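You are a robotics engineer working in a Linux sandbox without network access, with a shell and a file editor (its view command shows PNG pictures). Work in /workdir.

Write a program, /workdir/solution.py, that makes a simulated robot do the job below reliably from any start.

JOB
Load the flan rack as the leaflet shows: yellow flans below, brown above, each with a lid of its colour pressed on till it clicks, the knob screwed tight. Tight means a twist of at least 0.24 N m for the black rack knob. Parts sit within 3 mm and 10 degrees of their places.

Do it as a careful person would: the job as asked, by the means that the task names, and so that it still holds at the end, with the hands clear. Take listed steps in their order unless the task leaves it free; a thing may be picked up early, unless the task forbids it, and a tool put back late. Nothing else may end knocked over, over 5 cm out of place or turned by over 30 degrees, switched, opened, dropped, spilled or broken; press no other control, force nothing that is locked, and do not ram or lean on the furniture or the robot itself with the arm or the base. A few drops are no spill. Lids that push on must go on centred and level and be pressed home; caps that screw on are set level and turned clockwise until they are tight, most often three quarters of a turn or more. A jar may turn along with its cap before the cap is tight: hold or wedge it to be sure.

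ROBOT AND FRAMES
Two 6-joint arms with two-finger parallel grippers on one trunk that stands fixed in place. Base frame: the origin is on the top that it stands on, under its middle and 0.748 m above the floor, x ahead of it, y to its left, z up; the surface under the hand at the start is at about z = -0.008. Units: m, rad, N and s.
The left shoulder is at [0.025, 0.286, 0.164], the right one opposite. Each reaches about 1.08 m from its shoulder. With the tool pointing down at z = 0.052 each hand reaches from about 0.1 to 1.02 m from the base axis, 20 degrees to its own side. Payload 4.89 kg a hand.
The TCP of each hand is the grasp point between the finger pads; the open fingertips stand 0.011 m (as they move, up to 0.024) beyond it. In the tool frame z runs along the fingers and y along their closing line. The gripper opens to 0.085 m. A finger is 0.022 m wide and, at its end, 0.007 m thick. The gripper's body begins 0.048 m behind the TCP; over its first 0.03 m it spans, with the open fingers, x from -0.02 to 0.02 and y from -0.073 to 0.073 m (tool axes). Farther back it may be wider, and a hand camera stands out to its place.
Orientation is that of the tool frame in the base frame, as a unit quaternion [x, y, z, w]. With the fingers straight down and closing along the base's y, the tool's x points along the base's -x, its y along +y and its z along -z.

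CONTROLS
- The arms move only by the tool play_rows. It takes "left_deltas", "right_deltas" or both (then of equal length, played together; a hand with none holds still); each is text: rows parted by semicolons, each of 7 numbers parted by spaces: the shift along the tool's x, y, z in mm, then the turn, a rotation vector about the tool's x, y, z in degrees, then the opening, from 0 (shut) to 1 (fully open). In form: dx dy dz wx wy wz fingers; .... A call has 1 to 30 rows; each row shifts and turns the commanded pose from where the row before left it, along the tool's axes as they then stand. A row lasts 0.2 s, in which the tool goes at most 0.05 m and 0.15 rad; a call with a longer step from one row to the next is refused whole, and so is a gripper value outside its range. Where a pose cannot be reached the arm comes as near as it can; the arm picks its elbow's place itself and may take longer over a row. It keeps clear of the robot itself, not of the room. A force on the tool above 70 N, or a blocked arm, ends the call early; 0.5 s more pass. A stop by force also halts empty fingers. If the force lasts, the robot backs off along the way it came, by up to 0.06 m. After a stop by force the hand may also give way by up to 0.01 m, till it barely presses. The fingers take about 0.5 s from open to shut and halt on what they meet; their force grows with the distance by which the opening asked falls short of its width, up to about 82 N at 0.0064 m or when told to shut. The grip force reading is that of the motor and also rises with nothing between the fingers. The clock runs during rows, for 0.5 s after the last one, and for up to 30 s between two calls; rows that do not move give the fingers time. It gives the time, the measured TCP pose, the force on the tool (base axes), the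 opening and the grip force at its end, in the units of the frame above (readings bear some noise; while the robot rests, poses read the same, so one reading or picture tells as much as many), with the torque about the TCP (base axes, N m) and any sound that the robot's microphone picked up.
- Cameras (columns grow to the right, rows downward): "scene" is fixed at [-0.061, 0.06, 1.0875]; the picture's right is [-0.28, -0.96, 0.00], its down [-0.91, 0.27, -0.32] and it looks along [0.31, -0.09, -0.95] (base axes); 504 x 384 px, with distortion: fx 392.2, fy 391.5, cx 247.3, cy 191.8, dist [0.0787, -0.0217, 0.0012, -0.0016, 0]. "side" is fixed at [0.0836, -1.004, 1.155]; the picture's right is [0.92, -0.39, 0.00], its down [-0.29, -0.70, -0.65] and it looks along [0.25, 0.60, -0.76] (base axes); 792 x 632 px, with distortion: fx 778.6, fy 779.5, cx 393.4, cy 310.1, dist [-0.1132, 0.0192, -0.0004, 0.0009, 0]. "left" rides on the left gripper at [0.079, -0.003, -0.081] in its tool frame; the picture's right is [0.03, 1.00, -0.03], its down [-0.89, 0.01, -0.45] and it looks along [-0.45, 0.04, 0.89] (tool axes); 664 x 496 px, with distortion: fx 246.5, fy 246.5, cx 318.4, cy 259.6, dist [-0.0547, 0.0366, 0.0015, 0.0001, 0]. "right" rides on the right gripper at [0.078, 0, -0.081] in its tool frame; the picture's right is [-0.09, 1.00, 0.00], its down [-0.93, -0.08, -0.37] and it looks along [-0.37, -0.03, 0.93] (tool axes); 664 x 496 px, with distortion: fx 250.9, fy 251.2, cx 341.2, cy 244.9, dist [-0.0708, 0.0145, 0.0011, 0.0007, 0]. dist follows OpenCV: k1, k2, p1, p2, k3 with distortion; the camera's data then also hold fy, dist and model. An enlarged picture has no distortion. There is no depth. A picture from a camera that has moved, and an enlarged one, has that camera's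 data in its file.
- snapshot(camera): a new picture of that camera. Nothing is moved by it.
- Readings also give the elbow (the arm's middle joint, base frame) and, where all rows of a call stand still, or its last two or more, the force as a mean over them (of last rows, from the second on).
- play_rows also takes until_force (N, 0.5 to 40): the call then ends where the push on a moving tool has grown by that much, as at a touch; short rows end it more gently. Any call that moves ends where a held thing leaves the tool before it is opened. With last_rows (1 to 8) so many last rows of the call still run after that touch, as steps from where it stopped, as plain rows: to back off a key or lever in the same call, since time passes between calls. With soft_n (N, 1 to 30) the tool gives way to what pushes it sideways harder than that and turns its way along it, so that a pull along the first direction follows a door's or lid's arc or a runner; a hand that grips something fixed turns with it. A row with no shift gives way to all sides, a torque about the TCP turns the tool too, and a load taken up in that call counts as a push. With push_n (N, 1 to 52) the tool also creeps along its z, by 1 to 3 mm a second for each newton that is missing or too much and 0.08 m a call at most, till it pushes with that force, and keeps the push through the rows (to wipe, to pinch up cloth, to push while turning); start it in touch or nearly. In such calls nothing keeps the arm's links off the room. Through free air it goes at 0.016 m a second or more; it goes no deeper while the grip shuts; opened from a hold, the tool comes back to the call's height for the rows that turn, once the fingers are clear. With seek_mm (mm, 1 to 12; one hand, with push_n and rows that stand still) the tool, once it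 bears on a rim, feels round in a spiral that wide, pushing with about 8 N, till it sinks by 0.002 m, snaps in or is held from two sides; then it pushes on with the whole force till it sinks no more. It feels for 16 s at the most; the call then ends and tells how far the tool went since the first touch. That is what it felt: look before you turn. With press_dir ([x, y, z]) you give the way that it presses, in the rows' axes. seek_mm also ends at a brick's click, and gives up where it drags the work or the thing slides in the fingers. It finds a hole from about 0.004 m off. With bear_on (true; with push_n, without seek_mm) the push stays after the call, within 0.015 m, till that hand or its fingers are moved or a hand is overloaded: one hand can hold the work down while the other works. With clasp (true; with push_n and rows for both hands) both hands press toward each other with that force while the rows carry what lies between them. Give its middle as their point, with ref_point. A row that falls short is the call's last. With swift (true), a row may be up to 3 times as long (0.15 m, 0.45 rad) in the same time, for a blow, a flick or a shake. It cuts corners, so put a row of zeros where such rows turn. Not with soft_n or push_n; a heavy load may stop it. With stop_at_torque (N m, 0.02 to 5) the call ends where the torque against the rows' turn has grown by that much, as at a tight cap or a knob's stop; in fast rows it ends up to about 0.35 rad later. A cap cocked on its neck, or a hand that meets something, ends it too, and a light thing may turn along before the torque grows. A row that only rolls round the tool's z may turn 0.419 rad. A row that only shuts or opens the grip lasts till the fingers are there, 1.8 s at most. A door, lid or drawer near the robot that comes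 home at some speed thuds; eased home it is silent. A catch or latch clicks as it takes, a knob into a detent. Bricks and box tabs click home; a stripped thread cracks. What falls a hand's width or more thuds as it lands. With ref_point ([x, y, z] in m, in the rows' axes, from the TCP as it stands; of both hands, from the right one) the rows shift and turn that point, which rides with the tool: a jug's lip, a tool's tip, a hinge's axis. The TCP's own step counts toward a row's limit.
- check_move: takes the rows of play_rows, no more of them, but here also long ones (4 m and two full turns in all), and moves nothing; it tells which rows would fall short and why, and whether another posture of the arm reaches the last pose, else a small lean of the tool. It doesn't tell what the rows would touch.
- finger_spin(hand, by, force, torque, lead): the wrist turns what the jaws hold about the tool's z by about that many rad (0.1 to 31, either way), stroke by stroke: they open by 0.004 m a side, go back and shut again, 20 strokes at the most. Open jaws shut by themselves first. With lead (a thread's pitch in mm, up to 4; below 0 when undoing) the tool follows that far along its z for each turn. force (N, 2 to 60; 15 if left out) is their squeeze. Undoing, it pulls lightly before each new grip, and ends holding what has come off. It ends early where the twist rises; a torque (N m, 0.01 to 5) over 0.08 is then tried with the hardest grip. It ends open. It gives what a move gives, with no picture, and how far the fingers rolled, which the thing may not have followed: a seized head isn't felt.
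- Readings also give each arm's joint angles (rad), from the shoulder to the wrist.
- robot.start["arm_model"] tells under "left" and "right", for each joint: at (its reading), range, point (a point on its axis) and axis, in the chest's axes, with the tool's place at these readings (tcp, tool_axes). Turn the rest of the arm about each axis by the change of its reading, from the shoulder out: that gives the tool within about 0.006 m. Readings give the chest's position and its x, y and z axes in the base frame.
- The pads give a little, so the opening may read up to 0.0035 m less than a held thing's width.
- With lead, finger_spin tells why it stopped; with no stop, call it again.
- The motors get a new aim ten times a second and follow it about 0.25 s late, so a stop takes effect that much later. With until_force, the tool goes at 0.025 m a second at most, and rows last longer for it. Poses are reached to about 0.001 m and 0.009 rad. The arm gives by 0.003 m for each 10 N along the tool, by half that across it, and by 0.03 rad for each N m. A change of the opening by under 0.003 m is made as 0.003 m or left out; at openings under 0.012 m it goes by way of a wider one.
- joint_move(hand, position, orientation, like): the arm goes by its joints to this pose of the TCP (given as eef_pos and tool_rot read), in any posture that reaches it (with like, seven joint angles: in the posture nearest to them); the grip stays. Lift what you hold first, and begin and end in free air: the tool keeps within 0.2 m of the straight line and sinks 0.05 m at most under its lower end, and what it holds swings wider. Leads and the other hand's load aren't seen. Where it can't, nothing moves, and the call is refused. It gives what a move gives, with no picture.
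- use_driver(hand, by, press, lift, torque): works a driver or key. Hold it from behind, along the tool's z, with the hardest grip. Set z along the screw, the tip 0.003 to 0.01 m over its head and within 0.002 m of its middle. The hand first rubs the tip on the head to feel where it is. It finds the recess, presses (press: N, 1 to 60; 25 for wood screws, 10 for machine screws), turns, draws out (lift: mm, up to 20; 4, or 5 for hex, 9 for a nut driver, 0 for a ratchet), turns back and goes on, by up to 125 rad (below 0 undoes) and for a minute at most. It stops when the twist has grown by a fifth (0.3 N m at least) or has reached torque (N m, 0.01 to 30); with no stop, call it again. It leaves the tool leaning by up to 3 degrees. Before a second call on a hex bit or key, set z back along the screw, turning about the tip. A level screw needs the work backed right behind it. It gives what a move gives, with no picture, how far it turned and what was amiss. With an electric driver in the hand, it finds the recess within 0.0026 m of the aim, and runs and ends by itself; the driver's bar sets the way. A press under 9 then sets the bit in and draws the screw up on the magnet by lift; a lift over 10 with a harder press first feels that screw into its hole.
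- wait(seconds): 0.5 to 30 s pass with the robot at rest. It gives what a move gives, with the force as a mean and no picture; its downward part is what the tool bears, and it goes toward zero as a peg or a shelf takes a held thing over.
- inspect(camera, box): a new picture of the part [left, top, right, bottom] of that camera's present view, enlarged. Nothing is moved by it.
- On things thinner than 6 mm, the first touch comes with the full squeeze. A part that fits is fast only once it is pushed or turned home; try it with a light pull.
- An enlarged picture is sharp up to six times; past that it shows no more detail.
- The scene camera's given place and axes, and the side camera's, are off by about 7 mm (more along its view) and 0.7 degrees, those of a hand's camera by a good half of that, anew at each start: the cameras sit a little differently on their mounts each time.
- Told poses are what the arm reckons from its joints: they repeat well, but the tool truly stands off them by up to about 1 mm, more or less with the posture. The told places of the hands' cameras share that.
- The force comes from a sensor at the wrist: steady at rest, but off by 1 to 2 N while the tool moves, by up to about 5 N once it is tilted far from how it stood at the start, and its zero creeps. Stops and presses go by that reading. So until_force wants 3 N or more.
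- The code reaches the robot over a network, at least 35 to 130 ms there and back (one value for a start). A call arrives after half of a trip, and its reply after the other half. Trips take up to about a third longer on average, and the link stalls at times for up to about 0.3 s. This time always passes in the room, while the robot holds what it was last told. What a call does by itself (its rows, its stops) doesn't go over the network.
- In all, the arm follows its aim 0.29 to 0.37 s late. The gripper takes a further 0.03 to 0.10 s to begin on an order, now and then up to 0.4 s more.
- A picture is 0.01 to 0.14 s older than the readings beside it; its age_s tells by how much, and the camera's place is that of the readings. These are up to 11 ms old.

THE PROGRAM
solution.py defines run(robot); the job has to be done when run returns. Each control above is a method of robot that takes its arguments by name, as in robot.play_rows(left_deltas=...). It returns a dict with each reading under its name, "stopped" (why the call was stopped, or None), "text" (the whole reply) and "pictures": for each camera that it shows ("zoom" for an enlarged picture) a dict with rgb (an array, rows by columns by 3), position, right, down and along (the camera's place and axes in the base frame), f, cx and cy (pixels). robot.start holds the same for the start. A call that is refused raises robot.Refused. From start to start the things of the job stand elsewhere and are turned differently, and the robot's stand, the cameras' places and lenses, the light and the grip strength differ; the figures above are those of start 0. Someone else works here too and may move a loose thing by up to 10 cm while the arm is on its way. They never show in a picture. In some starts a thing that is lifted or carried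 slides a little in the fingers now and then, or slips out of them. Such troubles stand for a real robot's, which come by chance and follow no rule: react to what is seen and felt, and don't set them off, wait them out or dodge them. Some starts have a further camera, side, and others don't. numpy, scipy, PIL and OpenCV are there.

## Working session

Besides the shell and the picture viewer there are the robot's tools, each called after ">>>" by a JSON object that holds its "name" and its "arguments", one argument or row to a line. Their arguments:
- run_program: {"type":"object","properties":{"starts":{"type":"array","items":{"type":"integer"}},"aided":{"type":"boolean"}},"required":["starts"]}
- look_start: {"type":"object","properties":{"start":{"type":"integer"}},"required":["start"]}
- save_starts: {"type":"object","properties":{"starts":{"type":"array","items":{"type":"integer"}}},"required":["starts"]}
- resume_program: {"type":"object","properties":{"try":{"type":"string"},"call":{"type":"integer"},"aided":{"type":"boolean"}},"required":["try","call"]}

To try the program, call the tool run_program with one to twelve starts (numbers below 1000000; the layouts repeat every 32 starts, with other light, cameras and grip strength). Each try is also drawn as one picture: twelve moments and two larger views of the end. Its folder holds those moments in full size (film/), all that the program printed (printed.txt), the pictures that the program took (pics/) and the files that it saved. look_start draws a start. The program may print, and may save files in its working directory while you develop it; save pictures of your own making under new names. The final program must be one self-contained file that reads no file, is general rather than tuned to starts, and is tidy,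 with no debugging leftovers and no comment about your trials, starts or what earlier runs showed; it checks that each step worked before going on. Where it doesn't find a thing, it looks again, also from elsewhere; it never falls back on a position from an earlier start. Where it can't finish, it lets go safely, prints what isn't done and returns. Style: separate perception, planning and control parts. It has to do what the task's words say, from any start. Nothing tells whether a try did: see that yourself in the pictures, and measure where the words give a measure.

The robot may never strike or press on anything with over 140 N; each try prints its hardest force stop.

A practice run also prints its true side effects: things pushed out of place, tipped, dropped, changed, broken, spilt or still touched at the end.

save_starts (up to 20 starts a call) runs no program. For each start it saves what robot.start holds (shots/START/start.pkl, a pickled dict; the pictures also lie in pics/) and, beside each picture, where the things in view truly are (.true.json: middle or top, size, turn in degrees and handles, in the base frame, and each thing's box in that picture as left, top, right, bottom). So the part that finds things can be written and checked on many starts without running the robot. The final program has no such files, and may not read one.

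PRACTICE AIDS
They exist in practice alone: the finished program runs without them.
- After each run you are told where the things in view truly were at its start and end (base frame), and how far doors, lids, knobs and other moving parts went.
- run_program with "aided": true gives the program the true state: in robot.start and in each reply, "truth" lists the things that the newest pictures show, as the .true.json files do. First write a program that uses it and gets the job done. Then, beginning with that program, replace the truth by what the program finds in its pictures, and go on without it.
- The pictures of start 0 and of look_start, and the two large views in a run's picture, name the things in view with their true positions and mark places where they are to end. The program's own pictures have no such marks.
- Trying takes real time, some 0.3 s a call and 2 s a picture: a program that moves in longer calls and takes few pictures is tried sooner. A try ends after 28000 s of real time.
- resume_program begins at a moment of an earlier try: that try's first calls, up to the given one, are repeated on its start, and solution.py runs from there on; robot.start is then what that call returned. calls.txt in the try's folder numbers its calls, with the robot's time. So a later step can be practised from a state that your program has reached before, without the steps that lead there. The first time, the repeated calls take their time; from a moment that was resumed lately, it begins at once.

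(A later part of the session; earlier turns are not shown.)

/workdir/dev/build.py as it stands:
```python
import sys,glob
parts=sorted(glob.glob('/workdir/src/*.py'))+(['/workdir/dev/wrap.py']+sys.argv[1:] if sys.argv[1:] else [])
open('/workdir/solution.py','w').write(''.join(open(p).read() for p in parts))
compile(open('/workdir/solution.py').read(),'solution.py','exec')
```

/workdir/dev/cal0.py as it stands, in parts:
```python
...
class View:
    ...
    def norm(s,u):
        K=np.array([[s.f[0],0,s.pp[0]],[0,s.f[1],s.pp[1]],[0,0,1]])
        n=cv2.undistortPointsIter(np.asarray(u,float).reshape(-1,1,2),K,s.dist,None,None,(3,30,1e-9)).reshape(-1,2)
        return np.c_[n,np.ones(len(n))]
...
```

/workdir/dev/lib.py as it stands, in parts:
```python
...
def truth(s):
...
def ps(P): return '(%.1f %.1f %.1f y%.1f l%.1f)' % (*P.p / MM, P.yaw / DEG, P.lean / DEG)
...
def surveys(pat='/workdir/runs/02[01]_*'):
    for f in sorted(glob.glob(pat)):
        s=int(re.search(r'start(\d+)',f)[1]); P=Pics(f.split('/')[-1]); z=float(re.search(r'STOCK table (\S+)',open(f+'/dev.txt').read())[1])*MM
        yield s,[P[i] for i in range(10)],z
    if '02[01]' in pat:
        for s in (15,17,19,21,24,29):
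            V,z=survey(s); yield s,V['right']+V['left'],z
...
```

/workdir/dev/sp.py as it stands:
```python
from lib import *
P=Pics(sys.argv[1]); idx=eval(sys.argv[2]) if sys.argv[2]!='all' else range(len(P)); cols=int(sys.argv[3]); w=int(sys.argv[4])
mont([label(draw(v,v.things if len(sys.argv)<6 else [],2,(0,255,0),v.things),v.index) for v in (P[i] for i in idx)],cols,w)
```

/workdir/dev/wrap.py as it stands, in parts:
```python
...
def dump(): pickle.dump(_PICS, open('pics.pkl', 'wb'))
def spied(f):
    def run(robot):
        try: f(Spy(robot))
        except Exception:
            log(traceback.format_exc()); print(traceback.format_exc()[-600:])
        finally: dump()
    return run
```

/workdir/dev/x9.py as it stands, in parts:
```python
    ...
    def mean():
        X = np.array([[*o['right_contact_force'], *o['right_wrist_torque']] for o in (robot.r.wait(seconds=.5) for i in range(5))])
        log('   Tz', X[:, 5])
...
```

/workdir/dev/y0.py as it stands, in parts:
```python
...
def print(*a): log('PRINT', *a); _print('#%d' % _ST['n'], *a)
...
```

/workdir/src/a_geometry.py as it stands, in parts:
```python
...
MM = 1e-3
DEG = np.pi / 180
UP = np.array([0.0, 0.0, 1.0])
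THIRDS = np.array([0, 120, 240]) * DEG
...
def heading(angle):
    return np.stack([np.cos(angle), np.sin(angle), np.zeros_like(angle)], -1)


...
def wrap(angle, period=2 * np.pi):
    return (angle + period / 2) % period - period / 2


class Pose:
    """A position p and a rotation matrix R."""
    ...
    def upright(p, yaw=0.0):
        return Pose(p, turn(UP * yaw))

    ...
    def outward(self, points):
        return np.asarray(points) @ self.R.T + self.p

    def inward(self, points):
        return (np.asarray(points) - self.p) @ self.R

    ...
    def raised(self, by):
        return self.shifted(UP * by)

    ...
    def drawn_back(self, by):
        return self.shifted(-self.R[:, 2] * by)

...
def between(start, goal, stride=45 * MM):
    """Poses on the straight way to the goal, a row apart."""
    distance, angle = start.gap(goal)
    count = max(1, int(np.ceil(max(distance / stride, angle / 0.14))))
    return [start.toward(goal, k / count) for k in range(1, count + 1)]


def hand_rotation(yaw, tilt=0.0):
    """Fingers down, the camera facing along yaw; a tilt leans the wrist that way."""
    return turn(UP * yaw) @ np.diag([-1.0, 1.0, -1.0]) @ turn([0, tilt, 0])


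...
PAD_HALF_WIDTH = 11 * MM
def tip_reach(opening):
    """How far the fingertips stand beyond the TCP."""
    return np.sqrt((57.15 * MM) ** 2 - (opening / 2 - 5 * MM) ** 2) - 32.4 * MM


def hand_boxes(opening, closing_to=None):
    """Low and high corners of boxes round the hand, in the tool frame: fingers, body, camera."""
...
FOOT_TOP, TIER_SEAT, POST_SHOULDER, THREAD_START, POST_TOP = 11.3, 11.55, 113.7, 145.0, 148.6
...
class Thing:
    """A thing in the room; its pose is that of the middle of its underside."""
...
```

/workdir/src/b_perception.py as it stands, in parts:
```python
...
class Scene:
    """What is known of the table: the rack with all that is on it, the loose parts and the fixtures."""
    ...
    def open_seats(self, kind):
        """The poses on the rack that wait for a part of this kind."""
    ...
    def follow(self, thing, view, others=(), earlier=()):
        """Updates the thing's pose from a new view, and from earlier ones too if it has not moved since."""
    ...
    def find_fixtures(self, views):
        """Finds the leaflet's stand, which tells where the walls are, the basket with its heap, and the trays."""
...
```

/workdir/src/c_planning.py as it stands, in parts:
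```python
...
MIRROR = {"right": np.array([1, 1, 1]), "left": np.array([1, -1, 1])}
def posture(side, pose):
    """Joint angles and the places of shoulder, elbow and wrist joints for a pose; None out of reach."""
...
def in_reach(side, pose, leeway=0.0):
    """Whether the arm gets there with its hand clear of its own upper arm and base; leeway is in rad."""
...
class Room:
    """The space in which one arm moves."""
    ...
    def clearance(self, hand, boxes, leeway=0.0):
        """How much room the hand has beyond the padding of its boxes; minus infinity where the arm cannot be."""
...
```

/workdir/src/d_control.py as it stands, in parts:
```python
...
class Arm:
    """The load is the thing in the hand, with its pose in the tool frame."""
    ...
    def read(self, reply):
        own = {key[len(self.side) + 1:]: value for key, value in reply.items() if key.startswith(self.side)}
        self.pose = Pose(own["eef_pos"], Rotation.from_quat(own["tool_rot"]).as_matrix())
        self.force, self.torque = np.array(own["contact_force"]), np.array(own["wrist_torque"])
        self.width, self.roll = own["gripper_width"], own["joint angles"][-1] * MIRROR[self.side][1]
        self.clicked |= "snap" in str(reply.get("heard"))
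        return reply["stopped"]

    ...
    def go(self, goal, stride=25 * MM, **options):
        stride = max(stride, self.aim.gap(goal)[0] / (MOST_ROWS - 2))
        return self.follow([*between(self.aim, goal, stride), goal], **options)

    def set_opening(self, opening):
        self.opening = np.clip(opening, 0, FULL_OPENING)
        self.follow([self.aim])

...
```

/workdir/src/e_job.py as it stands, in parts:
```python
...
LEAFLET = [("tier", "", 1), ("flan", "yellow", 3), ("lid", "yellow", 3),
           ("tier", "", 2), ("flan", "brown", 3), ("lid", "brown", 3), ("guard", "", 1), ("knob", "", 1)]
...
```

View /workdir/dev/m.png

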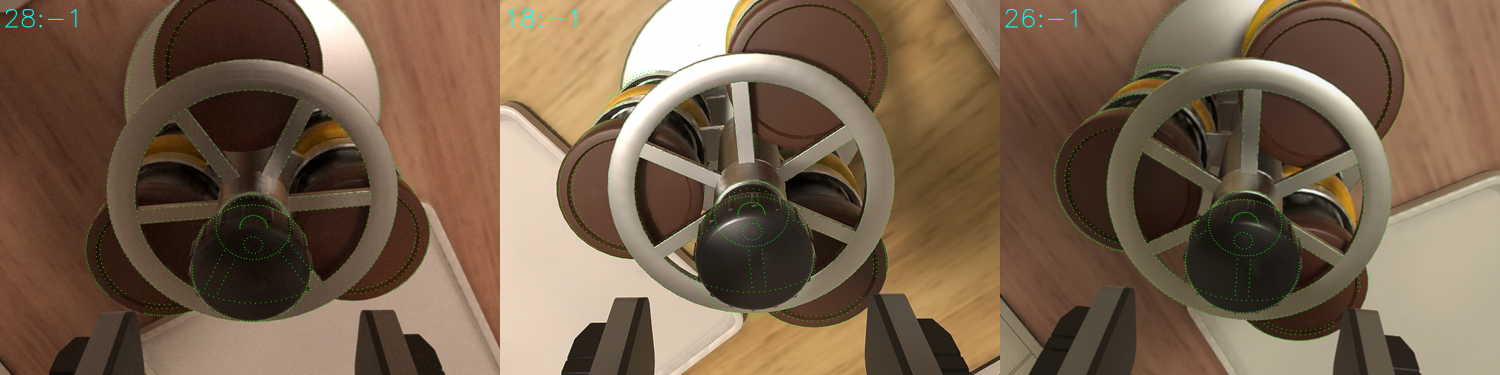

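```bash
cd /workdir/dev && ls ../runs/028_start25 ../runs/028_start25/film; tail -c 300 ../runs/028_start25/printed.txt; cat > t36.py <<'E'
from lib import *
for f in sorted(glob.glob(f'../runs/{sys.argv[1]}_*/dev.txt')):
    s=int(re.search(r'start(\d+)',f)[1]); txt=open(f).read()
    foot=[t for t in truth(s) if t.kind=='foot'][0]; ref=foot.pose.yaw+90*DEG
    e=lambda y:'%.1f'%(wrap(float(y)*DEG-ref,120*DEG)/DEG)
    post=re.findall(r'POST \(.* y(\S+) l.*\) \S+ (\S+)',txt)
    print(s,'post',e(post[0][0]),post[0][1],'|',*[e(y) for y in re.findall(r'\n    rack \(.* y(\S+) l',txt)][:30])
E
python t36.py '02[38]'
```

```text
../runs/028_start25:
calls.txt
dev.txt
film
film.png
pics
pics.pkl
printed.txt
solution.py

../runs/028_start25/film:
00_0s.png
01_26s.png
02_54s.png
03_108s.png
04_142s.png
05_192s.png
06_241s.png
07_307s.png
08_382s.png
09_501s.png
10_623s.png
11_863s.png
#372 The rack is loaded and the knob is tight.
17 post 1.7 0.64 | 1.7 1.7 1.7 1.5 1.1 0.9 0.9 0.7 0.5 0.5 0.6 1.3 1.0 0.6 0.6 0.5 0.6 0.5 0.4 0.4 0.3 0.5 0.4 0.5 -0.3 0.4 0.0 0.9 -0.8 -0.1
4 post -0.9 0.60 | -0.8 -0.8 -0.8 -0.9 -0.7 -0.2 -0.2 -0.4 -0.5 -0.4 0.2 0.2 -0.4 -0.5 -0.7 -0.7 -0.6 -0.3 -0.2 -2.0 -2.1 -1.5 -1.2 -0.4 -0.1 -0.1 -0.1 -0.8 -0.5 -1.0
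7 post 5.2 0.44 | 5.2 5.2 5.0 5.0 4.9 4.9 4.8 5.2 5.3 4.8 4.5 5.0 5.4 5.4 5.2 5.3 5.4 5.6 4.0 3.9 2.2 2.1 3.2 4.5 4.1 4.6 4.4 5.1 5.5 5.2
9 post 0.8 0.59 | 0.8 0.8 0.8 0.9 1.0 1.0 1.1 0.6 0.5 1.0 1.5 1.4 1.0 0.9 0.9 0.7 0.6 0.6 0.9 1.0 1.5 0.7 0.2 0.6 0.3 -0.7 -0.1 0.6 0.1 0.1
16 post 0.2 0.63 | 0.2 0.1 0.2 0.1 0.2 0.8 1.2 1.2 0.8 1.0 1.1 1.1 0.9 0.6 0.4 0.8 0.5 0.6 0.5 0.4 0.3 0.6 0.3 0.4 0.7 -0.1 -1.9 0.4 1.4 0.6
18 post 0.7 0.61 | 0.7 0.7 0.7 1.0 1.2 1.3 1.5 1.2 1.1 1.3 1.0 1.7 1.7 0.7 1.0 0.7 1.1 1.1 1.0 1.0 1.3 1.5 1.2 1.1 1.1 0.7 1.3 0.8 0.4 -0.2
20 post -0.1 0.57 | -0.1 0.0 -0.1 -0.1 0.1 -0.2 1.4 2.8 2.3 2.1 2.2 2.8 2.9 3.0 4.1 3.1 3.0 3.0 3.5 3.2 2.9 3.1 3.3 3.1 2.5 1.9 -0.7 -0.2 -0.4 -0.7
22 post -0.6 0.62 | -0.6 -0.6 -0.8 -0.7 -0.7 -0.7 -0.6 -0.7 -1.2 -1.2 -1.1 -1.0 -1.3 -1.3 -1.3 -0.9 -1.0 -0.6 -0.3 -0.5 -0.8 -0.5 -0.6 -0.3 -0.7 -1.9 -1.7 -1.2 -1.0 -0.9
23 post -1.6 0.67 | -1.6 -1.6 -1.6 -0.6 -0.4 -0.2 -0.8 -1.3 -0.8 -0.4 -0.5 -0.3 -0.3 -0.5 -0.6 -0.5 -0.7 -0.6 -0.6 -1.0 -0.8 -0.6 -0.9 -1.1 -1.0 -1.2 -0.4 -1.1 -1.4 -0.8
25 post 0.8 0.63 | 0.8 0.8 0.7 -4.8 -4.5 -4.5 -4.7 -4.8 -4.6 -4.8 -4.7 -4.3 -4.3 -4.5 -4.0 -3.9 -4.2 -4.5 -4.2 -4.1 -3.6 -3.6 -3.8 -3.1 -3.1 -2.6 -2.8 -2.9 -1.3
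26 post -0.1 0.57 | -0.1 -0.1 0.0 0.9 0.9 1.2 1.2 1.0 0.7 0.5 0.9 0.5 0.5 0.2 0.2 0.3 0.3 -0.2 0.1 0.3 -0.1 -0.4 -0.3 -0.3 -0.4 -0.3 -0.3 -0.6 -0.3 -0.7
27 post -1.4 0.61 | -1.4 -1.4 -1.3 -1.3 -1.3 -0.8 -0.8 -1.0 -0.7 -0.7 -0.6 -0.8 -1.9 -1.9 -1.7 -1.7 -1.5 -1.5 -1.7 -1.9 -1.8 -1.9 -2.0 -2.1 -2.0 -1.7 0.2 0.0 -0.2 -0.3
28 post -1.0 0.64 | -1.0 -1.0 -0.8 -0.7 -0.6 0.9 1.2 1.3 1.2 1.1 0.4 -0.1 0.3 0.3 -0.8 0.1 0.0 -0.6 -0.5 -1.7 -1.1 -1.6 -1.2 -0.9 0.3 0.2 -0.8 -0.6 -0.1 0.3
30 post -0.8 0.62 | -0.8 -0.8 -0.8 0.0 0.0 -0.2 -0.3 -0.2 -0.5 -0.6 -0.3 -0.9 -0.6 -1.6 -1.5 -1.5 -1.5 -1.6 -1.6 -0.8 -1.4 -0.5 -0.1 0.3 0.2 0.5 -0.3 -0.2 -1.2 -0.4
31 post -0.6 0.64 | -0.6 -0.6 -0.5 -0.1 -0.5 -0.3 -0.5 -0.4 -0.3 -0.4 -0.2 0.0 -0.3 -0.3 -0.4 -0.6 -0.6 -0.6 -0.5 -0.6 -0.9 -0.5 -0.5 -0.6 -0.9 -0.8 -0.6 -0.4 0.3 -1.0
7 post 6.3 0.45 | 6.3 6.3 6.2 -1.0 -1.0 -0.8 -0.8 -1.0 -0.7 -0.7 -0.6 -0.9 -1.2 -1.1 -1.1 -0.9 -0.8 -1.7 -2.0 -1.6 -2.8 -1.4 -1.3 -1.1 -1.0 -1.6 -1.8 -2.3 -3.3 -3.5
```

```bash
cd /workdir && python -c "
import json,glob
j=json.load(open('shots/0/pics/'+[f.split('/')[-1] for f in glob.glob('shots/0/pics/*side*.true.json')][0]))
print({k:(v if k!='things' else len(v)) for k,v in j.items()})
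for t in j['things'][:4]: print(t)
"; python -c "
import cv2
im=cv2.imread('/workdir/start0/pics/000_side.png'); print(im.shape); cv2.imwrite('/workdir/dev/m.png',cv2.resize(im,None,fx=1.5,fy=1.5))"
```

```text
{'time_s': 0.0, 'things': 16}
{'name': 'rack foot', 'centre': [0.203, -0.091, 0.068], 'size': [0.138, 0.138, 0.152], 'yaw': 105.0, 'tilt': 0, 'foot_top_z': [-0.008, 0.144], 'box': [230, 295, 304, 379]}
{'name': 'three-cup tier', 'centre': [0.462, 0.255, 0.02], 'size': [0.131, 0.119, 0.055], 'yaw': -86.0, 'tilt': 0, 'foot_top_z': [-0.008, 0.047], 'box': [300, 179, 360, 200]}
{'name': 'three-cup tier', 'centre': [0.574, -0.408, 0.02], 'size': [0.131, 0.119, 0.055], 'yaw': -52.0, 'tilt': 0, 'foot_top_z': [-0.008, 0.047], 'box': [480, 386, 554, 454]}
{'name': 'egg flan', 'centre': [0.205, 0.262, 0.019], 'size': [0.051, 0.051, 0.042], 'yaw': 29.0, 'tilt': 0, 'foot_top_z': [-0.002, 0.041], 'box': [205, 205, 230, 222]}
(632, 792, 3)
```

View /workdir/dev/m.png

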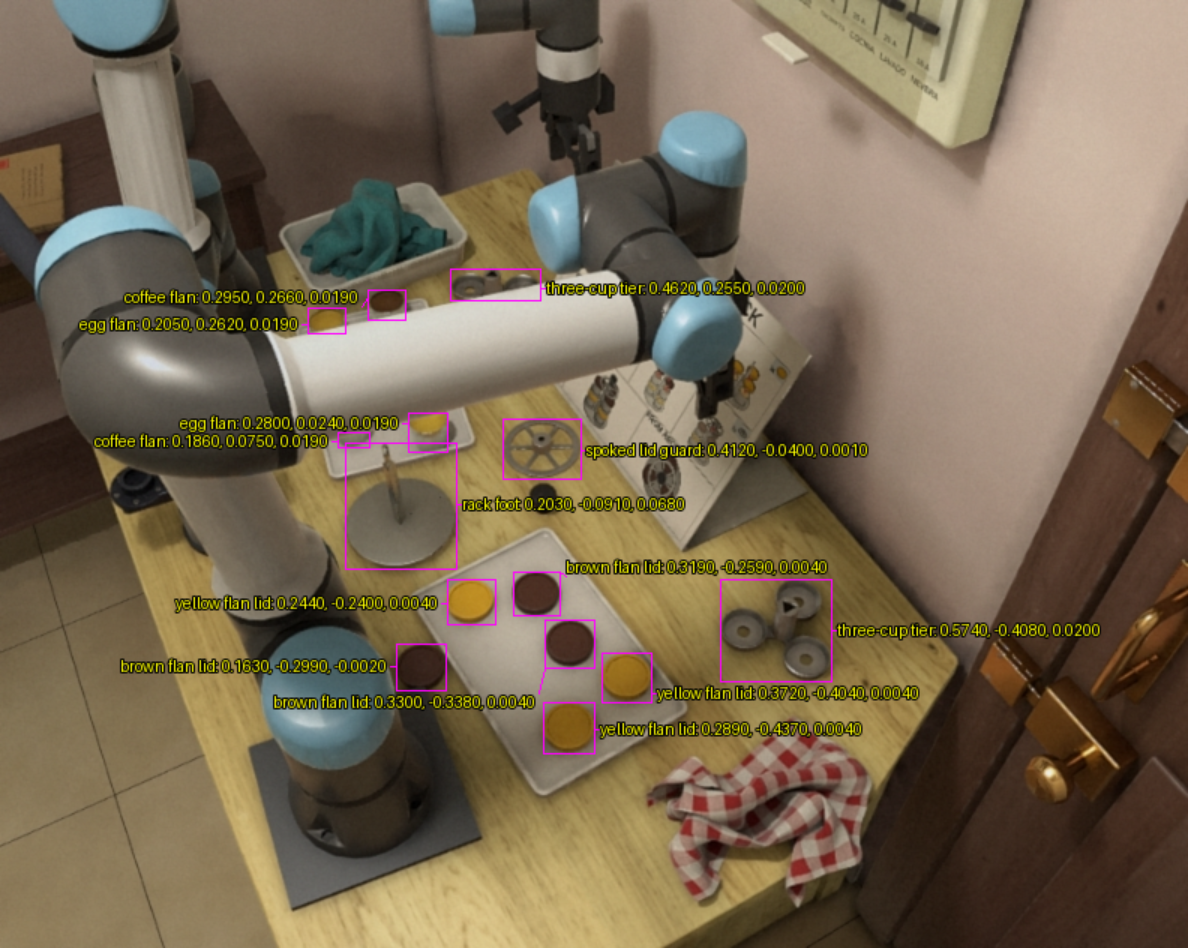

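```bash
cd /workdir/dev && export OMP_NUM_THREADS=1 OPENBLAS_NUM_THREADS=1 && cat > t37.py <<'E'
from lib import *
import os
S=pickle.load(open('fix.pkl','rb')) if os.path.exists('fix.pkl') else {}
for pat in ('/workdir/runs/028_*','/workdir/runs/02[01]_*'):
    for s,V,z in surveys(pat):
        if s in S: continue
        sc=Scene(); sc.table=z; sc.find_fixtures(V)
        S[s]=(z,sc.fixtures,[(p.p,p.R) for p in sc.walls],[(p.p,p.R,h) for p,h in sc.trays])
pickle.dump(S,open('fix.pkl','wb')); print(sorted(S))
E
timeout 560 python t37.py
cat >> lib.py <<'E'
def full_scene(s):
    z,fx,walls,trays=pickle.load(open('/workdir/dev/fix.pkl','rb'))[s]
    sc=Scene(); sc.table,sc.fixtures,sc.walls,sc.trays=z,fx,[Pose(*w) for w in walls],[(Pose(p,R),h) for p,R,h in trays]
    f=[t for t in truth(s) if t.kind=='foot'][0]; f.pose=Pose.upright([*f.pose.p[:2],z],f.pose.yaw+90*DEG)
    sc.rack=[f,replace(f,kind='post')]
    for kind,col,n in LEAFLET:
        for seat in sc.open_seats(kind): sc.rack.append(Thing(kind,seat.raised(-8*MM*(kind=='knob')),f.scale,col))
    return sc
E
cat > t38.py <<'E'
from lib import *
for s in sorted(pickle.load(open('fix.pkl','rb'))):
    sc=full_scene(s); foot=sc.foot; out=[]
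    for side in MIRROR:
        room=Room(sc,side,foot); op=67*MM*sc.scale; boxes=hand_boxes(op)
        for cup in THIRDS:
            b=(-np.inf,)
            for sw,tilt,r in product((-8,0,8),(55,60,65),(40,44)):
                R=hand_rotation(foot.pose.yaw+cup+sw*DEG+np.pi,-tilt*DEG)
                c=foot.pose.outward((heading(cup)*r+UP*FOOT_TOP)*MM*sc.scale)
                hand=Pose(c-R@[-PAD_HALF_WIDTH,0,tip_reach(op)],R); e=hand.raised(6*MM)
                cl=min(room.clearance(p,boxes) for p in [hand,e,*between(e,e.drawn_back(.065),.025)])
                b=max(b,(cl/MM,sw,tilt,r))
            if b[0]>-3: out.append('%s%d:%.1f(%d,%d,%d)'%(side[0],wrap(foot.pose.yaw+cup)/DEG,*b))
    print(s,*out)
E
python t38.py
```

```text
[0, 1, 2, 3, 4, 5, 6, 7, 8, 9, 10, 11, 12, 13, 15, 16, 17, 18, 19, 20, 21, 22, 23, 24, 25, 26, 27, 28, 29, 30, 31]
0
1
2
3
4
5
6
7
8
9
10
11
12
13
15
16
17
18
19
20
21
22
23
24
25
26
27
28
29
30
31
```

```bash
cd /workdir/dev && export OMP_NUM_THREADS=1 OPENBLAS_NUM_THREADS=1 && cat > t39.py <<'E'
from lib import *
sc=full_scene(4); foot=sc.foot; print(ps(foot.pose),len(sc.rack),sc.scale)
for side in MIRROR:
    room=Room(sc,side,foot); op=67*MM*sc.scale; boxes=hand_boxes(op)
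    for cup in THIRDS:
        R=hand_rotation(foot.pose.yaw+cup+np.pi,-60*DEG)
        c=foot.pose.outward((heading(cup)*44+UP*FOOT_TOP)*MM*sc.scale)
        hand=Pose(c-R@[-PAD_HALF_WIDTH,0,tip_reach(op)],R); f=posture(side,hand)
        local=hand.inward(room.points)[:,None]; outside=np.maximum(boxes[:,0]-local,local-boxes[:,1]); d=np.linalg.norm(np.maximum(outside,0),axis=2)+np.minimum(outside.max(2),0)
        print(side,int(wrap(foot.pose.yaw+cup)/DEG),f and f[0],in_reach(side,hand),np.round(d.min(0)/MM),room.clearance(hand,boxes))
E
python t39.py
```

```text
(300.0 75.0 -1.6 y-11.0 l0.0) 18 1.0067761494744447
right -11 [ 0.52  0.79  1.48  1.35  0.97 -2.74] True [ 8.  8. 22.  8.  8. 16. 13. 14. 37. 21. 18.] -inf
right 108 [1.2  0.98 1.09 1.15 2.17 2.74] True [-3. -6.  4.  8.  8.  7.  5. 15. 37.  0. -4.] -inf
right -131 [0.89 0.95 2.54 4.53 1.6  0.02] True [ 8.  8. 21.  8.  8. -5.  5. 16. 37. -7. -7.] -inf
left -11 [ 0.45  0.74  1.55  1.27  1.34 -3.01] False [ 8.  8. 22.  8.  8. 16. 13. 14. 37. 21. 18.] -inf
left 108 None False [-3. -6.  4.  8.  8.  7.  5. 16. 37.  0. -4.] -inf
left -131 [1.22 0.6  1.94 1.84 2.43 2.4 ] True [ 8.  8. 21.  8.  8. -5.  5. 16. 37. -7. -7.] -inf
```

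```bash
cd /workdir/dev && export OMP_NUM_THREADS=1 OPENBLAS_NUM_THREADS=1 && cat > t38.py <<'E'
from lib import *
for s in sorted(pickle.load(open('fix.pkl','rb'))):
    sc=full_scene(s); foot=sc.foot; out=[]
    for side in MIRROR:
        room=Room(sc,side,foot); boxes=hand_boxes(0)
        for gap in THIRDS+60*DEG:
            b=(-np.inf,)
            for sw,tilt in product((-8,0,8),(35,40,45)):
                R=hand_rotation(foot.pose.yaw+gap+sw*DEG,tilt*DEG)
                c=foot.pose.outward((heading(gap)*57+UP*FOOT_TOP)*MM*sc.scale)
                hand=Pose(c-R@[PAD_HALF_WIDTH,0,tip_reach(0)],R); e=hand.raised(6*MM)
                if s==0 and sw==0 and tilt==40 and side=='left': print(hand.outward([[k*PAD_HALF_WIDTH,0,tip_reach(0)] for k in(-1,1)])[:,2]/MM, hand.outward([.098,0,-.08])[2]/MM)
                hand=Pose(c-R@[-PAD_HALF_WIDTH,0,tip_reach(0)],R); e=hand.raised(6*MM)
                cl=min(room.clearance(p,boxes) for p in [hand,e,*between(e,e.drawn_back(.065),.025)])
                b=max(b,(cl/MM,sw,tilt))
            if b[0]>-3: out.append('%s%d:%.1f(%d,%d)'%(side[0],wrap(foot.pose.yaw+gap)/DEG,*b))
    print(s,*out)
E
python t38.py; python -c "
from lib import *
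R=hand_rotation(0,40*DEG); print(R)"
```

```text
[-10.97   3.17] 139.17251303608637
[-10.97   3.17] 139.17251303608634
[-10.97   3.17] 139.17251303608634
0 r14:8.0(0,45) l14:8.0(0,45)
1 r71:4.7(0,40) r-168:3.8(8,45) r-49:7.7(0,45) l71:7.7(0,45) l-49:7.7(0,45)
2 r26:8.1(0,45) l26:8.1(0,45)
3 r72:7.5(0,45) r-168:7.6(0,45) r-48:7.5(0,45) l72:7.5(0,45) l-48:7.5(0,45)
4 r49:7.7(0,45) r-71:7.7(0,45) l49:7.7(0,45) l168:7.8(0,45) l-71:7.7(0,45)
5 r-22:7.6(0,45) l-22:7.6(0,45)
6 r45:7.8(0,45) r-74:7.8(0,45) l45:7.8(0,45) l-74:0.4(0,35)
7 r78:4.7(0,40) r-161:7.9(0,45) r-41:7.8(0,45) l78:7.8(0,45) l-41:7.8(0,45)
8 r58:7.4(0,45) r-62:7.4(0,45) l58:7.4(0,45)
9 r-58:7.9(0,45) l62:7.9(0,45) l-58:7.9(0,45)
10 r55:4.4(0,40) r-64:7.4(0,45) l55:7.4(0,45) l-64:7.4(0,45)
11 r60:-0.2(-8,40) r-58:7.5(0,45) l60:7.5(0,45) l-58:7.5(0,45)
12 r53:7.4(0,45) r-67:7.4(0,45) l53:7.4(0,45) l-67:4.4(0,40)
13 r-62:7.9(0,45) l58:7.9(0,45) l-62:7.9(0,45)
15 r67:7.5(0,45) r-52:7.5(0,45) l67:7.5(0,45) l-52:7.5(0,45)
16 r81:7.5(0,45) r-158:3.7(-8,45) r-39:7.5(0,45) l81:7.5(0,45) l-39:7.5(0,45)
17 r71:4.9(0,40) r-49:8.0(0,45) l71:8.0(0,45) l-49:8.0(0,45)
18 r45:7.2(0,45) r-75:7.2(0,45) l45:7.2(0,45) l165:3.8(-8,45) l-75:7.2(0,45)
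19 r81:4.4(0,40) r-158:7.5(0,45) r-39:7.4(0,45) l81:7.4(0,45) l-39:7.4(0,45)
20 r51:-0.1(-8,40) r-68:8.0(0,45) l51:8.0(0,45) l-68:8.0(0,45)
21 r35:7.3(0,45) r-85:7.3(0,45) l35:7.3(0,45) l155:7.4(0,45) l-85:-2.9(-8,35)
22 r57:7.4(0,45) r-63:7.4(0,45) l57:7.4(0,45)
23 r58:8.2(0,45) r-61:8.2(0,45) l58:8.2(0,45)
24 r51:7.8(0,45) r-68:7.8(0,45) l51:7.8(0,45)
25 r73:4.6(0,40) r-166:3.8(8,45) r-45:7.6(0,45) l73:7.6(0,45) l-45:7.6(0,45)
26 r50:7.2(0,45) r-68:7.2(0,45) l50:7.2(0,45) l171:4.5(0,40) l-68:7.2(0,45)
27 r-42:7.6(0,45) l77:7.6(0,45) l-42:7.6(0,45)
28 r78:4.4(0,40) r-161:7.5(0,45) r-41:7.3(0,45) l78:7.3(0,45) l-41:7.3(0,45)
29 r41:8.1(0,45) r-78:4.3(8,45) l41:8.1(0,45)
30 r67:3.7(-8,45) r-53:7.2(0,45) l67:7.2(0,45) l-53:7.2(0,45)
31 r24:8.2(0,45) l-94:4.4(8,45) l24:8.2(0,45)
[[-0.77  0.   -0.64]
 [ 0.    1.    0.  ]
 [ 0.64  0.   -0.77]]
```

```bash
cd /workdir/dev && export OMP_NUM_THREADS=1 OPENBLAS_NUM_THREADS=1 && cat > t40.py <<'E'
from lib import *
for s in sorted(pickle.load(open('fix.pkl','rb'))):
    sc=full_scene(s); foot=sc.foot; out=[]
    for side in MIRROR:
        room=Room(sc,side,foot); op=67*MM*sc.scale; boxes=hand_boxes(op)
        for cup in THIRDS:
            b=(-np.inf,)
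            for sw,tilt,r in product((-8,0,8),(55,60,65),(44,)):
                R=hand_rotation(foot.pose.yaw+cup+sw*DEG,tilt*DEG)
                c=foot.pose.outward((heading(cup)*r+UP*FOOT_TOP)*MM*sc.scale)
                hand=Pose(c-R@[-PAD_HALF_WIDTH,0,tip_reach(op)],R); e=hand.raised(6*MM)
                cl=min(room.clearance(p,boxes) for p in [hand,e,*between(e,e.drawn_back(.065),.025)])
                b=max(b,(round(cl/MM,1),-abs(sw),-tilt))
            if b[0]>-3: out.append('%s%d:%.1f(%d,%d)'%(side[0],wrap(foot.pose.yaw+cup)/DEG,*b))
    print(s,*out,end=' | ')
E
python t40.py
```

```text
0 r-165:-1.6(-8,-55) r-45:4.8(0,-60) r74:4.8(0,-60) l-165:0.2(-8,-60) l-45:1.8(-8,-55) l74:4.8(-8,-60) | 1 | 2 r86:4.8(0,-60) r-32:4.8(-8,-60) l86:4.8(0,-60) l-32:1.5(0,-55) | 3 | 4 | 5 r37:4.5(-8,-60) l-82:4.4(0,-60) l37:4.5(-8,-60) | 6 | 7 l139:2.3(-8,-55) l-101:4.6(-8,-60) | 8 | 9 r2:2.1(-8,-55) l2:2.1(-8,-55) | 10 | 11 | 12 | 13 | 15 | 16 | 17 | 18 r-135:4.1(-8,-55) | 19 l140:4.4(-8,-60) | 20 | 21 r94:4.4(0,-60) r-145:4.5(-8,-65) | 22 | 23 | 24 | 25 | 26 | 27 l-102:4.4(-8,-60) | 28 | 29 r101:4.8(-8,-60) l101:1.5(-8,-55) | 30 | 31 r-35:5.0(-8,-65) l-35:5.0(-8,-65) | 
```

```bash
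cd /workdir && cat > dev/y1.py <<'E'

def run(robot):
    pics = {s: robot.snapshot(camera=s)['pictures'][s] for s in MIRROR}
    robot.start = dict(robot.start, pictures=pics)
    arm = Arm(robot, 'left'); arm.opening = 50 * MM
    helper = Arm(robot, 'right'); helper.opening = 0
    foot = Pose.upright([.3043, -.0183, -.0068], 23 * DEG); sc = 1.016
    R = hand_rotation(-37 * DEG, 45 * DEG)
    c = foot.outward((heading(-60 * DEG) * 55 + UP * FOOT_TOP) * MM * sc)
    hand = Pose(c - R @ [-PAD_HALF_WIDTH, 0, tip_reach(0)], R); e = hand.raised(8 * MM)
    helper.go(e.drawn_back(.12).raised(.05)); helper.go(e.drawn_back(.065)); print(helper.go(e, 5 * MM, until_force=5))
    print(helper.go(hand.raised(-5 * MM), 2 * MM, until_force=4), (helper.pose.p - hand.p) / MM)
    for f in (10, 20, 30):
        helper.follow([helper.aim] * 8, push_n=f, press_dir=(-UP @ helper.aim.R).tolist(), bear_on=True)
        print(f, (helper.pose.p - hand.p) / MM, helper.force)
    def steps(n, angle):
        out = []
        for _ in range(n):
            path = [arm.aim @ Pose.upright((0, 0, 0), a) for a in np.linspace(0, angle, 4)[1:]]
            arm.follow(path); arm.aim = path[-1]
            out.append('%.2f' % arm.torque[2])
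        print('step %.0f' % (angle / DEG), *out)
    def watch(tag):
        T = []
        for _ in range(4):
            r = robot.wait(seconds=0.5); arm.read(r); helper.read(r); T.append([*arm.torque, *arm.force])
        print(tag, 'mean', np.mean(T, 0), 'sd', np.std(T, 0)[:3], 'helper', (helper.pose.p - hand.p) / MM, helper.force)
    def regrip(to):
        arm.set_opening(50 * MM); arm.set_opening(to * MM)
    for to in (30, 27):
        regrip(to); steps(7, 5 * DEG); watch('turned')
        regrip(to); steps(9, -35 / 9 * DEG)
    arm.set_opening(50 * MM)
    helper.go(helper.aim.raised(20 * MM))
run = spied(run)
E
python dev/build.py dev/y1.py
```

```text
(no output)
```

>>> {"name": "resume_program", "arguments": {
  "try": "023_start7",
  "call": 501
}}

```text
start 7: the program ran to its end; ended at 1131 s after 59 calls; force stops 0; side effects: none; picture: runs/029_start7/film.png
truly, at the start (base frame, m): rack foot middle [0.303, -0.022, 0.068], turned -71.0 degrees; three-cup tier middle [0.525, 0.348, 0.02], turned -54.0 degrees; three-cup tier middle [0.626, -0.274, 0.02], turned 142.0 degrees; egg flan middle [0.322, 0.348, 0.02], turned 87.0 degrees; egg flan middle [0.221, 0.3, 0.02], turned 55.0 degrees; egg flan middle [0.221, 0.117, 0.02], turned -27.0 degrees; coffee flan middle [0.218, 0.201, 0.02], turned 73.0 degrees; coffee flan middle [0.291, 0.247, 0.02], turned 20.0 degrees; coffee flan middle [0.333, 0.161, 0.02], turned 84.0 degrees; spoked lid guard middle [0.457, 0.037, 0.002], turned -76.0 degrees; yellow flan lid middle [0.428, -0.172, 0.005], turned -133.0 degrees; yellow flan lid middle [0.439, -0.384, 0.005], turned 147.0 degrees; yellow flan lid middle [0.397, -0.251, 0.005], turned 175.0 degrees; brown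 flan lid middle [0.339, -0.394, 0.005], turned 134.0 degrees; brown flan lid middle [0.236, -0.247, -0.001], turned 20.0 degrees; brown flan lid middle [0.333, -0.204, 0.005], turned -141.0 degrees
truly, at the end (base frame, m): rack foot middle [0.305, -0.019, 0.068], turned -68.0 degrees; three-cup tier middle [0.315, -0.014, 0.032], turned -64.0 degrees; three-cup tier middle [0.304, -0.03, 0.087], turned 175.0 degrees; egg flan middle [0.302, -0.064, 0.03], turned 9.0 degrees; egg flan middle [0.345, 0.001, 0.03], turned 57.0 degrees; egg flan middle [0.268, 0.006, 0.03], turned 95.0 degrees; coffee flan middle [0.269, 0.007, 0.084], turned 79.0 degrees; coffee flan middle [0.346, 0.0, 0.084], turned 22.0 degrees; coffee flan middle [0.301, -0.064, 0.084], turned 146.0 degrees; spoked lid guard middle [0.304, -0.02, 0.123], turned -64.0 degrees; yellow flan lid middle [0.345, 0.001, 0.049], turned -22.0 degrees; yellow flan lid middle [0.268, 0.006, 0.049], turned -151.0 degrees; yellow flan lid middle [0.302, -0.064, 0.049], turned 145.0 degrees; brown flan lid middle [0.301, -0.064, 0.103], turned 115.0 degrees; brown flan lid middle [0.346, 0.0, 0.103], turned 22.0 degrees; brown flan lid middle [0.269, 0.007, 0.103], turned -148.0 degrees
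None
stopped in row 7 (right hand): the force on the tool changed by as much as was asked; the commanded pose now lies on the row's line, as far along as the tool got [-0.67 -0.31 -0.9 ]
10 [-0.57 -0.41 -1.  ] [-0.1 -0.9  9.6]
20 [-0.47 -0.41 -1.1 ] [-2.5 -1.8 19.9]
30 [-0.37 -0.51 -1.2 ] [-5.5 -2.3 31.1]
step 5 0.10 0.13 0.24 0.35 0.45 0.61 0.75
turned mean [0.23 0.   0.4  0.75 0.5  1.95] sd [0.19 0.24 0.11] helper [-0.17 -0.51 -1.2 ] [-4.5 -2.1 31.4]
step -4 -0.56 -0.38 -0.36 -0.25 -0.15 -0.12 -0.07 -0.05 -0.13
step 5 0.20 0.12 0.07 0.38 0.17 0.42 0.19
turned mean [-0.09 -0.26  0.35  4.07  1.28  2.4 ] sd [0.5  0.71 0.25] helper [ 0.93 -0.11 -0.9 ] [-2.9 -2.2 28.3]
step -4 -0.36 -0.45 -0.33 -0.21 -0.10 -0.04 -0.09 -0.09 -0.07
```

```bash
cd /workdir/dev && export OMP_NUM_THREADS=1 OPENBLAS_NUM_THREADS=1 && cat > t41.py <<'E'
from lib import *
for kind in('tier','guard'):
  out=[]
  for f in sorted(glob.glob('../runs/02[138]_*/dev.txt')):
    s=int(re.search(r'start(\d+)',f)[1]); txt=open(f).read(); sc=float(re.search(r'scale (\S+)',txt)[1])
    for blk in txt.split('== PICK ')[1:]:
        if not blk.startswith(kind): continue
        m=re.search(r'place \(.* y(\S+) t(\S+)\) op.*seat \(.* y(\S+) l.*\n.* w(\S+) g.*\n.* w(\S+) g',blk)
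        d=m and re.search(r'locate %s.* dyaw (\S+)'%kind,blk[m.end():])
        if d: out.append(((float(m[1])-float(m[3]))%(120 if kind=='tier' else 60),float(m[2]),float(m[4])/sc,float(m[5])/sc,float(d[1]),s))
  print(kind,'; '.join('%.0f t%.0f w%.1f>%.1f d%.1f s%d'%o for o in sorted(out)))
E
python t41.py; python sp.py 028_start7 '[10,11,12,13,14]' 3 600
```

```text
tier 0 t0 w23.6>23.6 d-0.1 s7; 0 t0 w23.7>23.7 d-0.0 s5; 0 t0 w23.8>23.8 d0.1 s17; 0 t0 w23.6>23.6 d0.0 s7; 0 t40 w23.8>23.8 d0.1 s2; 0 t40 w23.6>23.6 d0.1 s26; 10 t40 w23.2>23.2 d0.1 s16; 10 t0 w23.8>23.8 d-0.1 s18; 10 t39 w23.8>23.8 d-0.0 s13; 10 t15 w23.6>23.6 d-0.1 s20; 10 t40 w23.7>23.7 d0.2 s5; 24 t0 w23.3>23.3 d-0.0 s12; 30 t40 w23.1>23.1 d-0.0 s8; 40 t40 w23.9>23.9 d-0.2 s4; 40 t40 w23.9>23.9 d-0.1 s4; 40 t40 w23.9>23.9 d0.1 s20; 50 t0 w23.7>23.7 d-0.1 s1; 50 t40 w23.4>23.4 d-0.1 s7; 50 t0 w23.6>23.6 d0.2 s28; 50 t40 w23.4>23.4 d-0.2 s7; 50 t40 w23.7>23.7 d-0.1 s27; 50 t0 w23.4>23.4 d0.0 s7; 50 t40 w23.6>23.6 d-0.0 s28; 50 t1 w23.7>23.7 d0.0 s27; 60 t40 w23.6>23.6 d-0.0 s7; 60 t40 w23.9>23.9 d-0.1 s3; 60 t0 w23.9>23.9 d0.0 s4; 60 t16 w24.0>24.0 d-0.0 s23; 60 t0 w24.1>24.1 d0.1 s11; 60 t40 w24.1>24.1 d-0.1 s11; 70 t40 w23.6>23.6 d-0.1 s22; 70 t0 w23.4>23.4 d-0.1 s30; 70 t0 w23.8>23.8 d0.0 s13; 80 t48 w23.6>23.6 d-0.2 s23; 80 t0 w23.7>23.7 d-0.1 s25; 80 t0 w24.0>24.0 d-0.0 s16; 80 t0 w23.6>23.6 d0.0 s22; 83 t0 w23.8>23.8 d-0.0 s2; 90 t40 w23.5>23.5 d0.2 s9; 90 t40 w23.4>23.4 d0.0 s9; 100 t40 w23.8>23.8 d0.1 s18; 100 t0 w23.6>23.6 d0.0 s3; 100 t15 w23.7>23.7 d-0.2 s31; 110 t0 w23.7>23.7 d0.0 s9; 110 t40 w23.6>23.6 d-0.1 s10; 110 t40 w23.7>23.7 d-0.1 s1; 110 t40 w23.0>23.0 d0.1 s12; 110 t48 w23.7>23.7 d-0.0 s31; 110 t40 w23.5>23.5 d0.1 s17; 110 t0 w23.4>23.4 d0.0 s26; 110 t40 w23.4>23.4 d0.2 s30; 120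 t40 w23.7>23.7 d-0.1 s25
guard 0 t0 w24.1>24.1 d-0.4 s7; 0 t0 w23.2>23.2 d7.4 s16; 0 t0 w24.9>24.9 d-0.2 s26; 0 t0 w22.8>22.8 d8.1 s16; 1 t0 w23.2>23.2 d9.0 s16; 9 t0 w23.7>23.7 d0.3 s1; 10 t0 w23.4>23.4 d0.2 s22; 19 t0 w25.2>25.2 d0.1 s4; 20 t0 w24.8>24.8 d0.1 s23; 20 t0 w24.8>23.2 d13.5 s16; 22 t0 w23.3>23.3 d-0.5 s28; 30 t0 w24.9>24.9 d-0.3 s31; 30 t0 w24.1>24.1 d-0.2 s25; 30 t0 w25.0>25.0 d-0.1 s17; 30 t0 w24.7>24.7 d-0.1 s9; 40 t0 w23.3>23.3 d0.3 s27; 40 t0 w23.6>23.6 d0.8 s20; 40 t0 w24.6>24.6 d-0.2 s2; 40 t0 w24.0>24.0 d0.1 s12; 51 t0 w23.2>23.2 d-0.5 s18; 52 t0 w23.4>23.4 d-0.7 s30; 60 t0 w24.9>24.9 d0.0 s7
```

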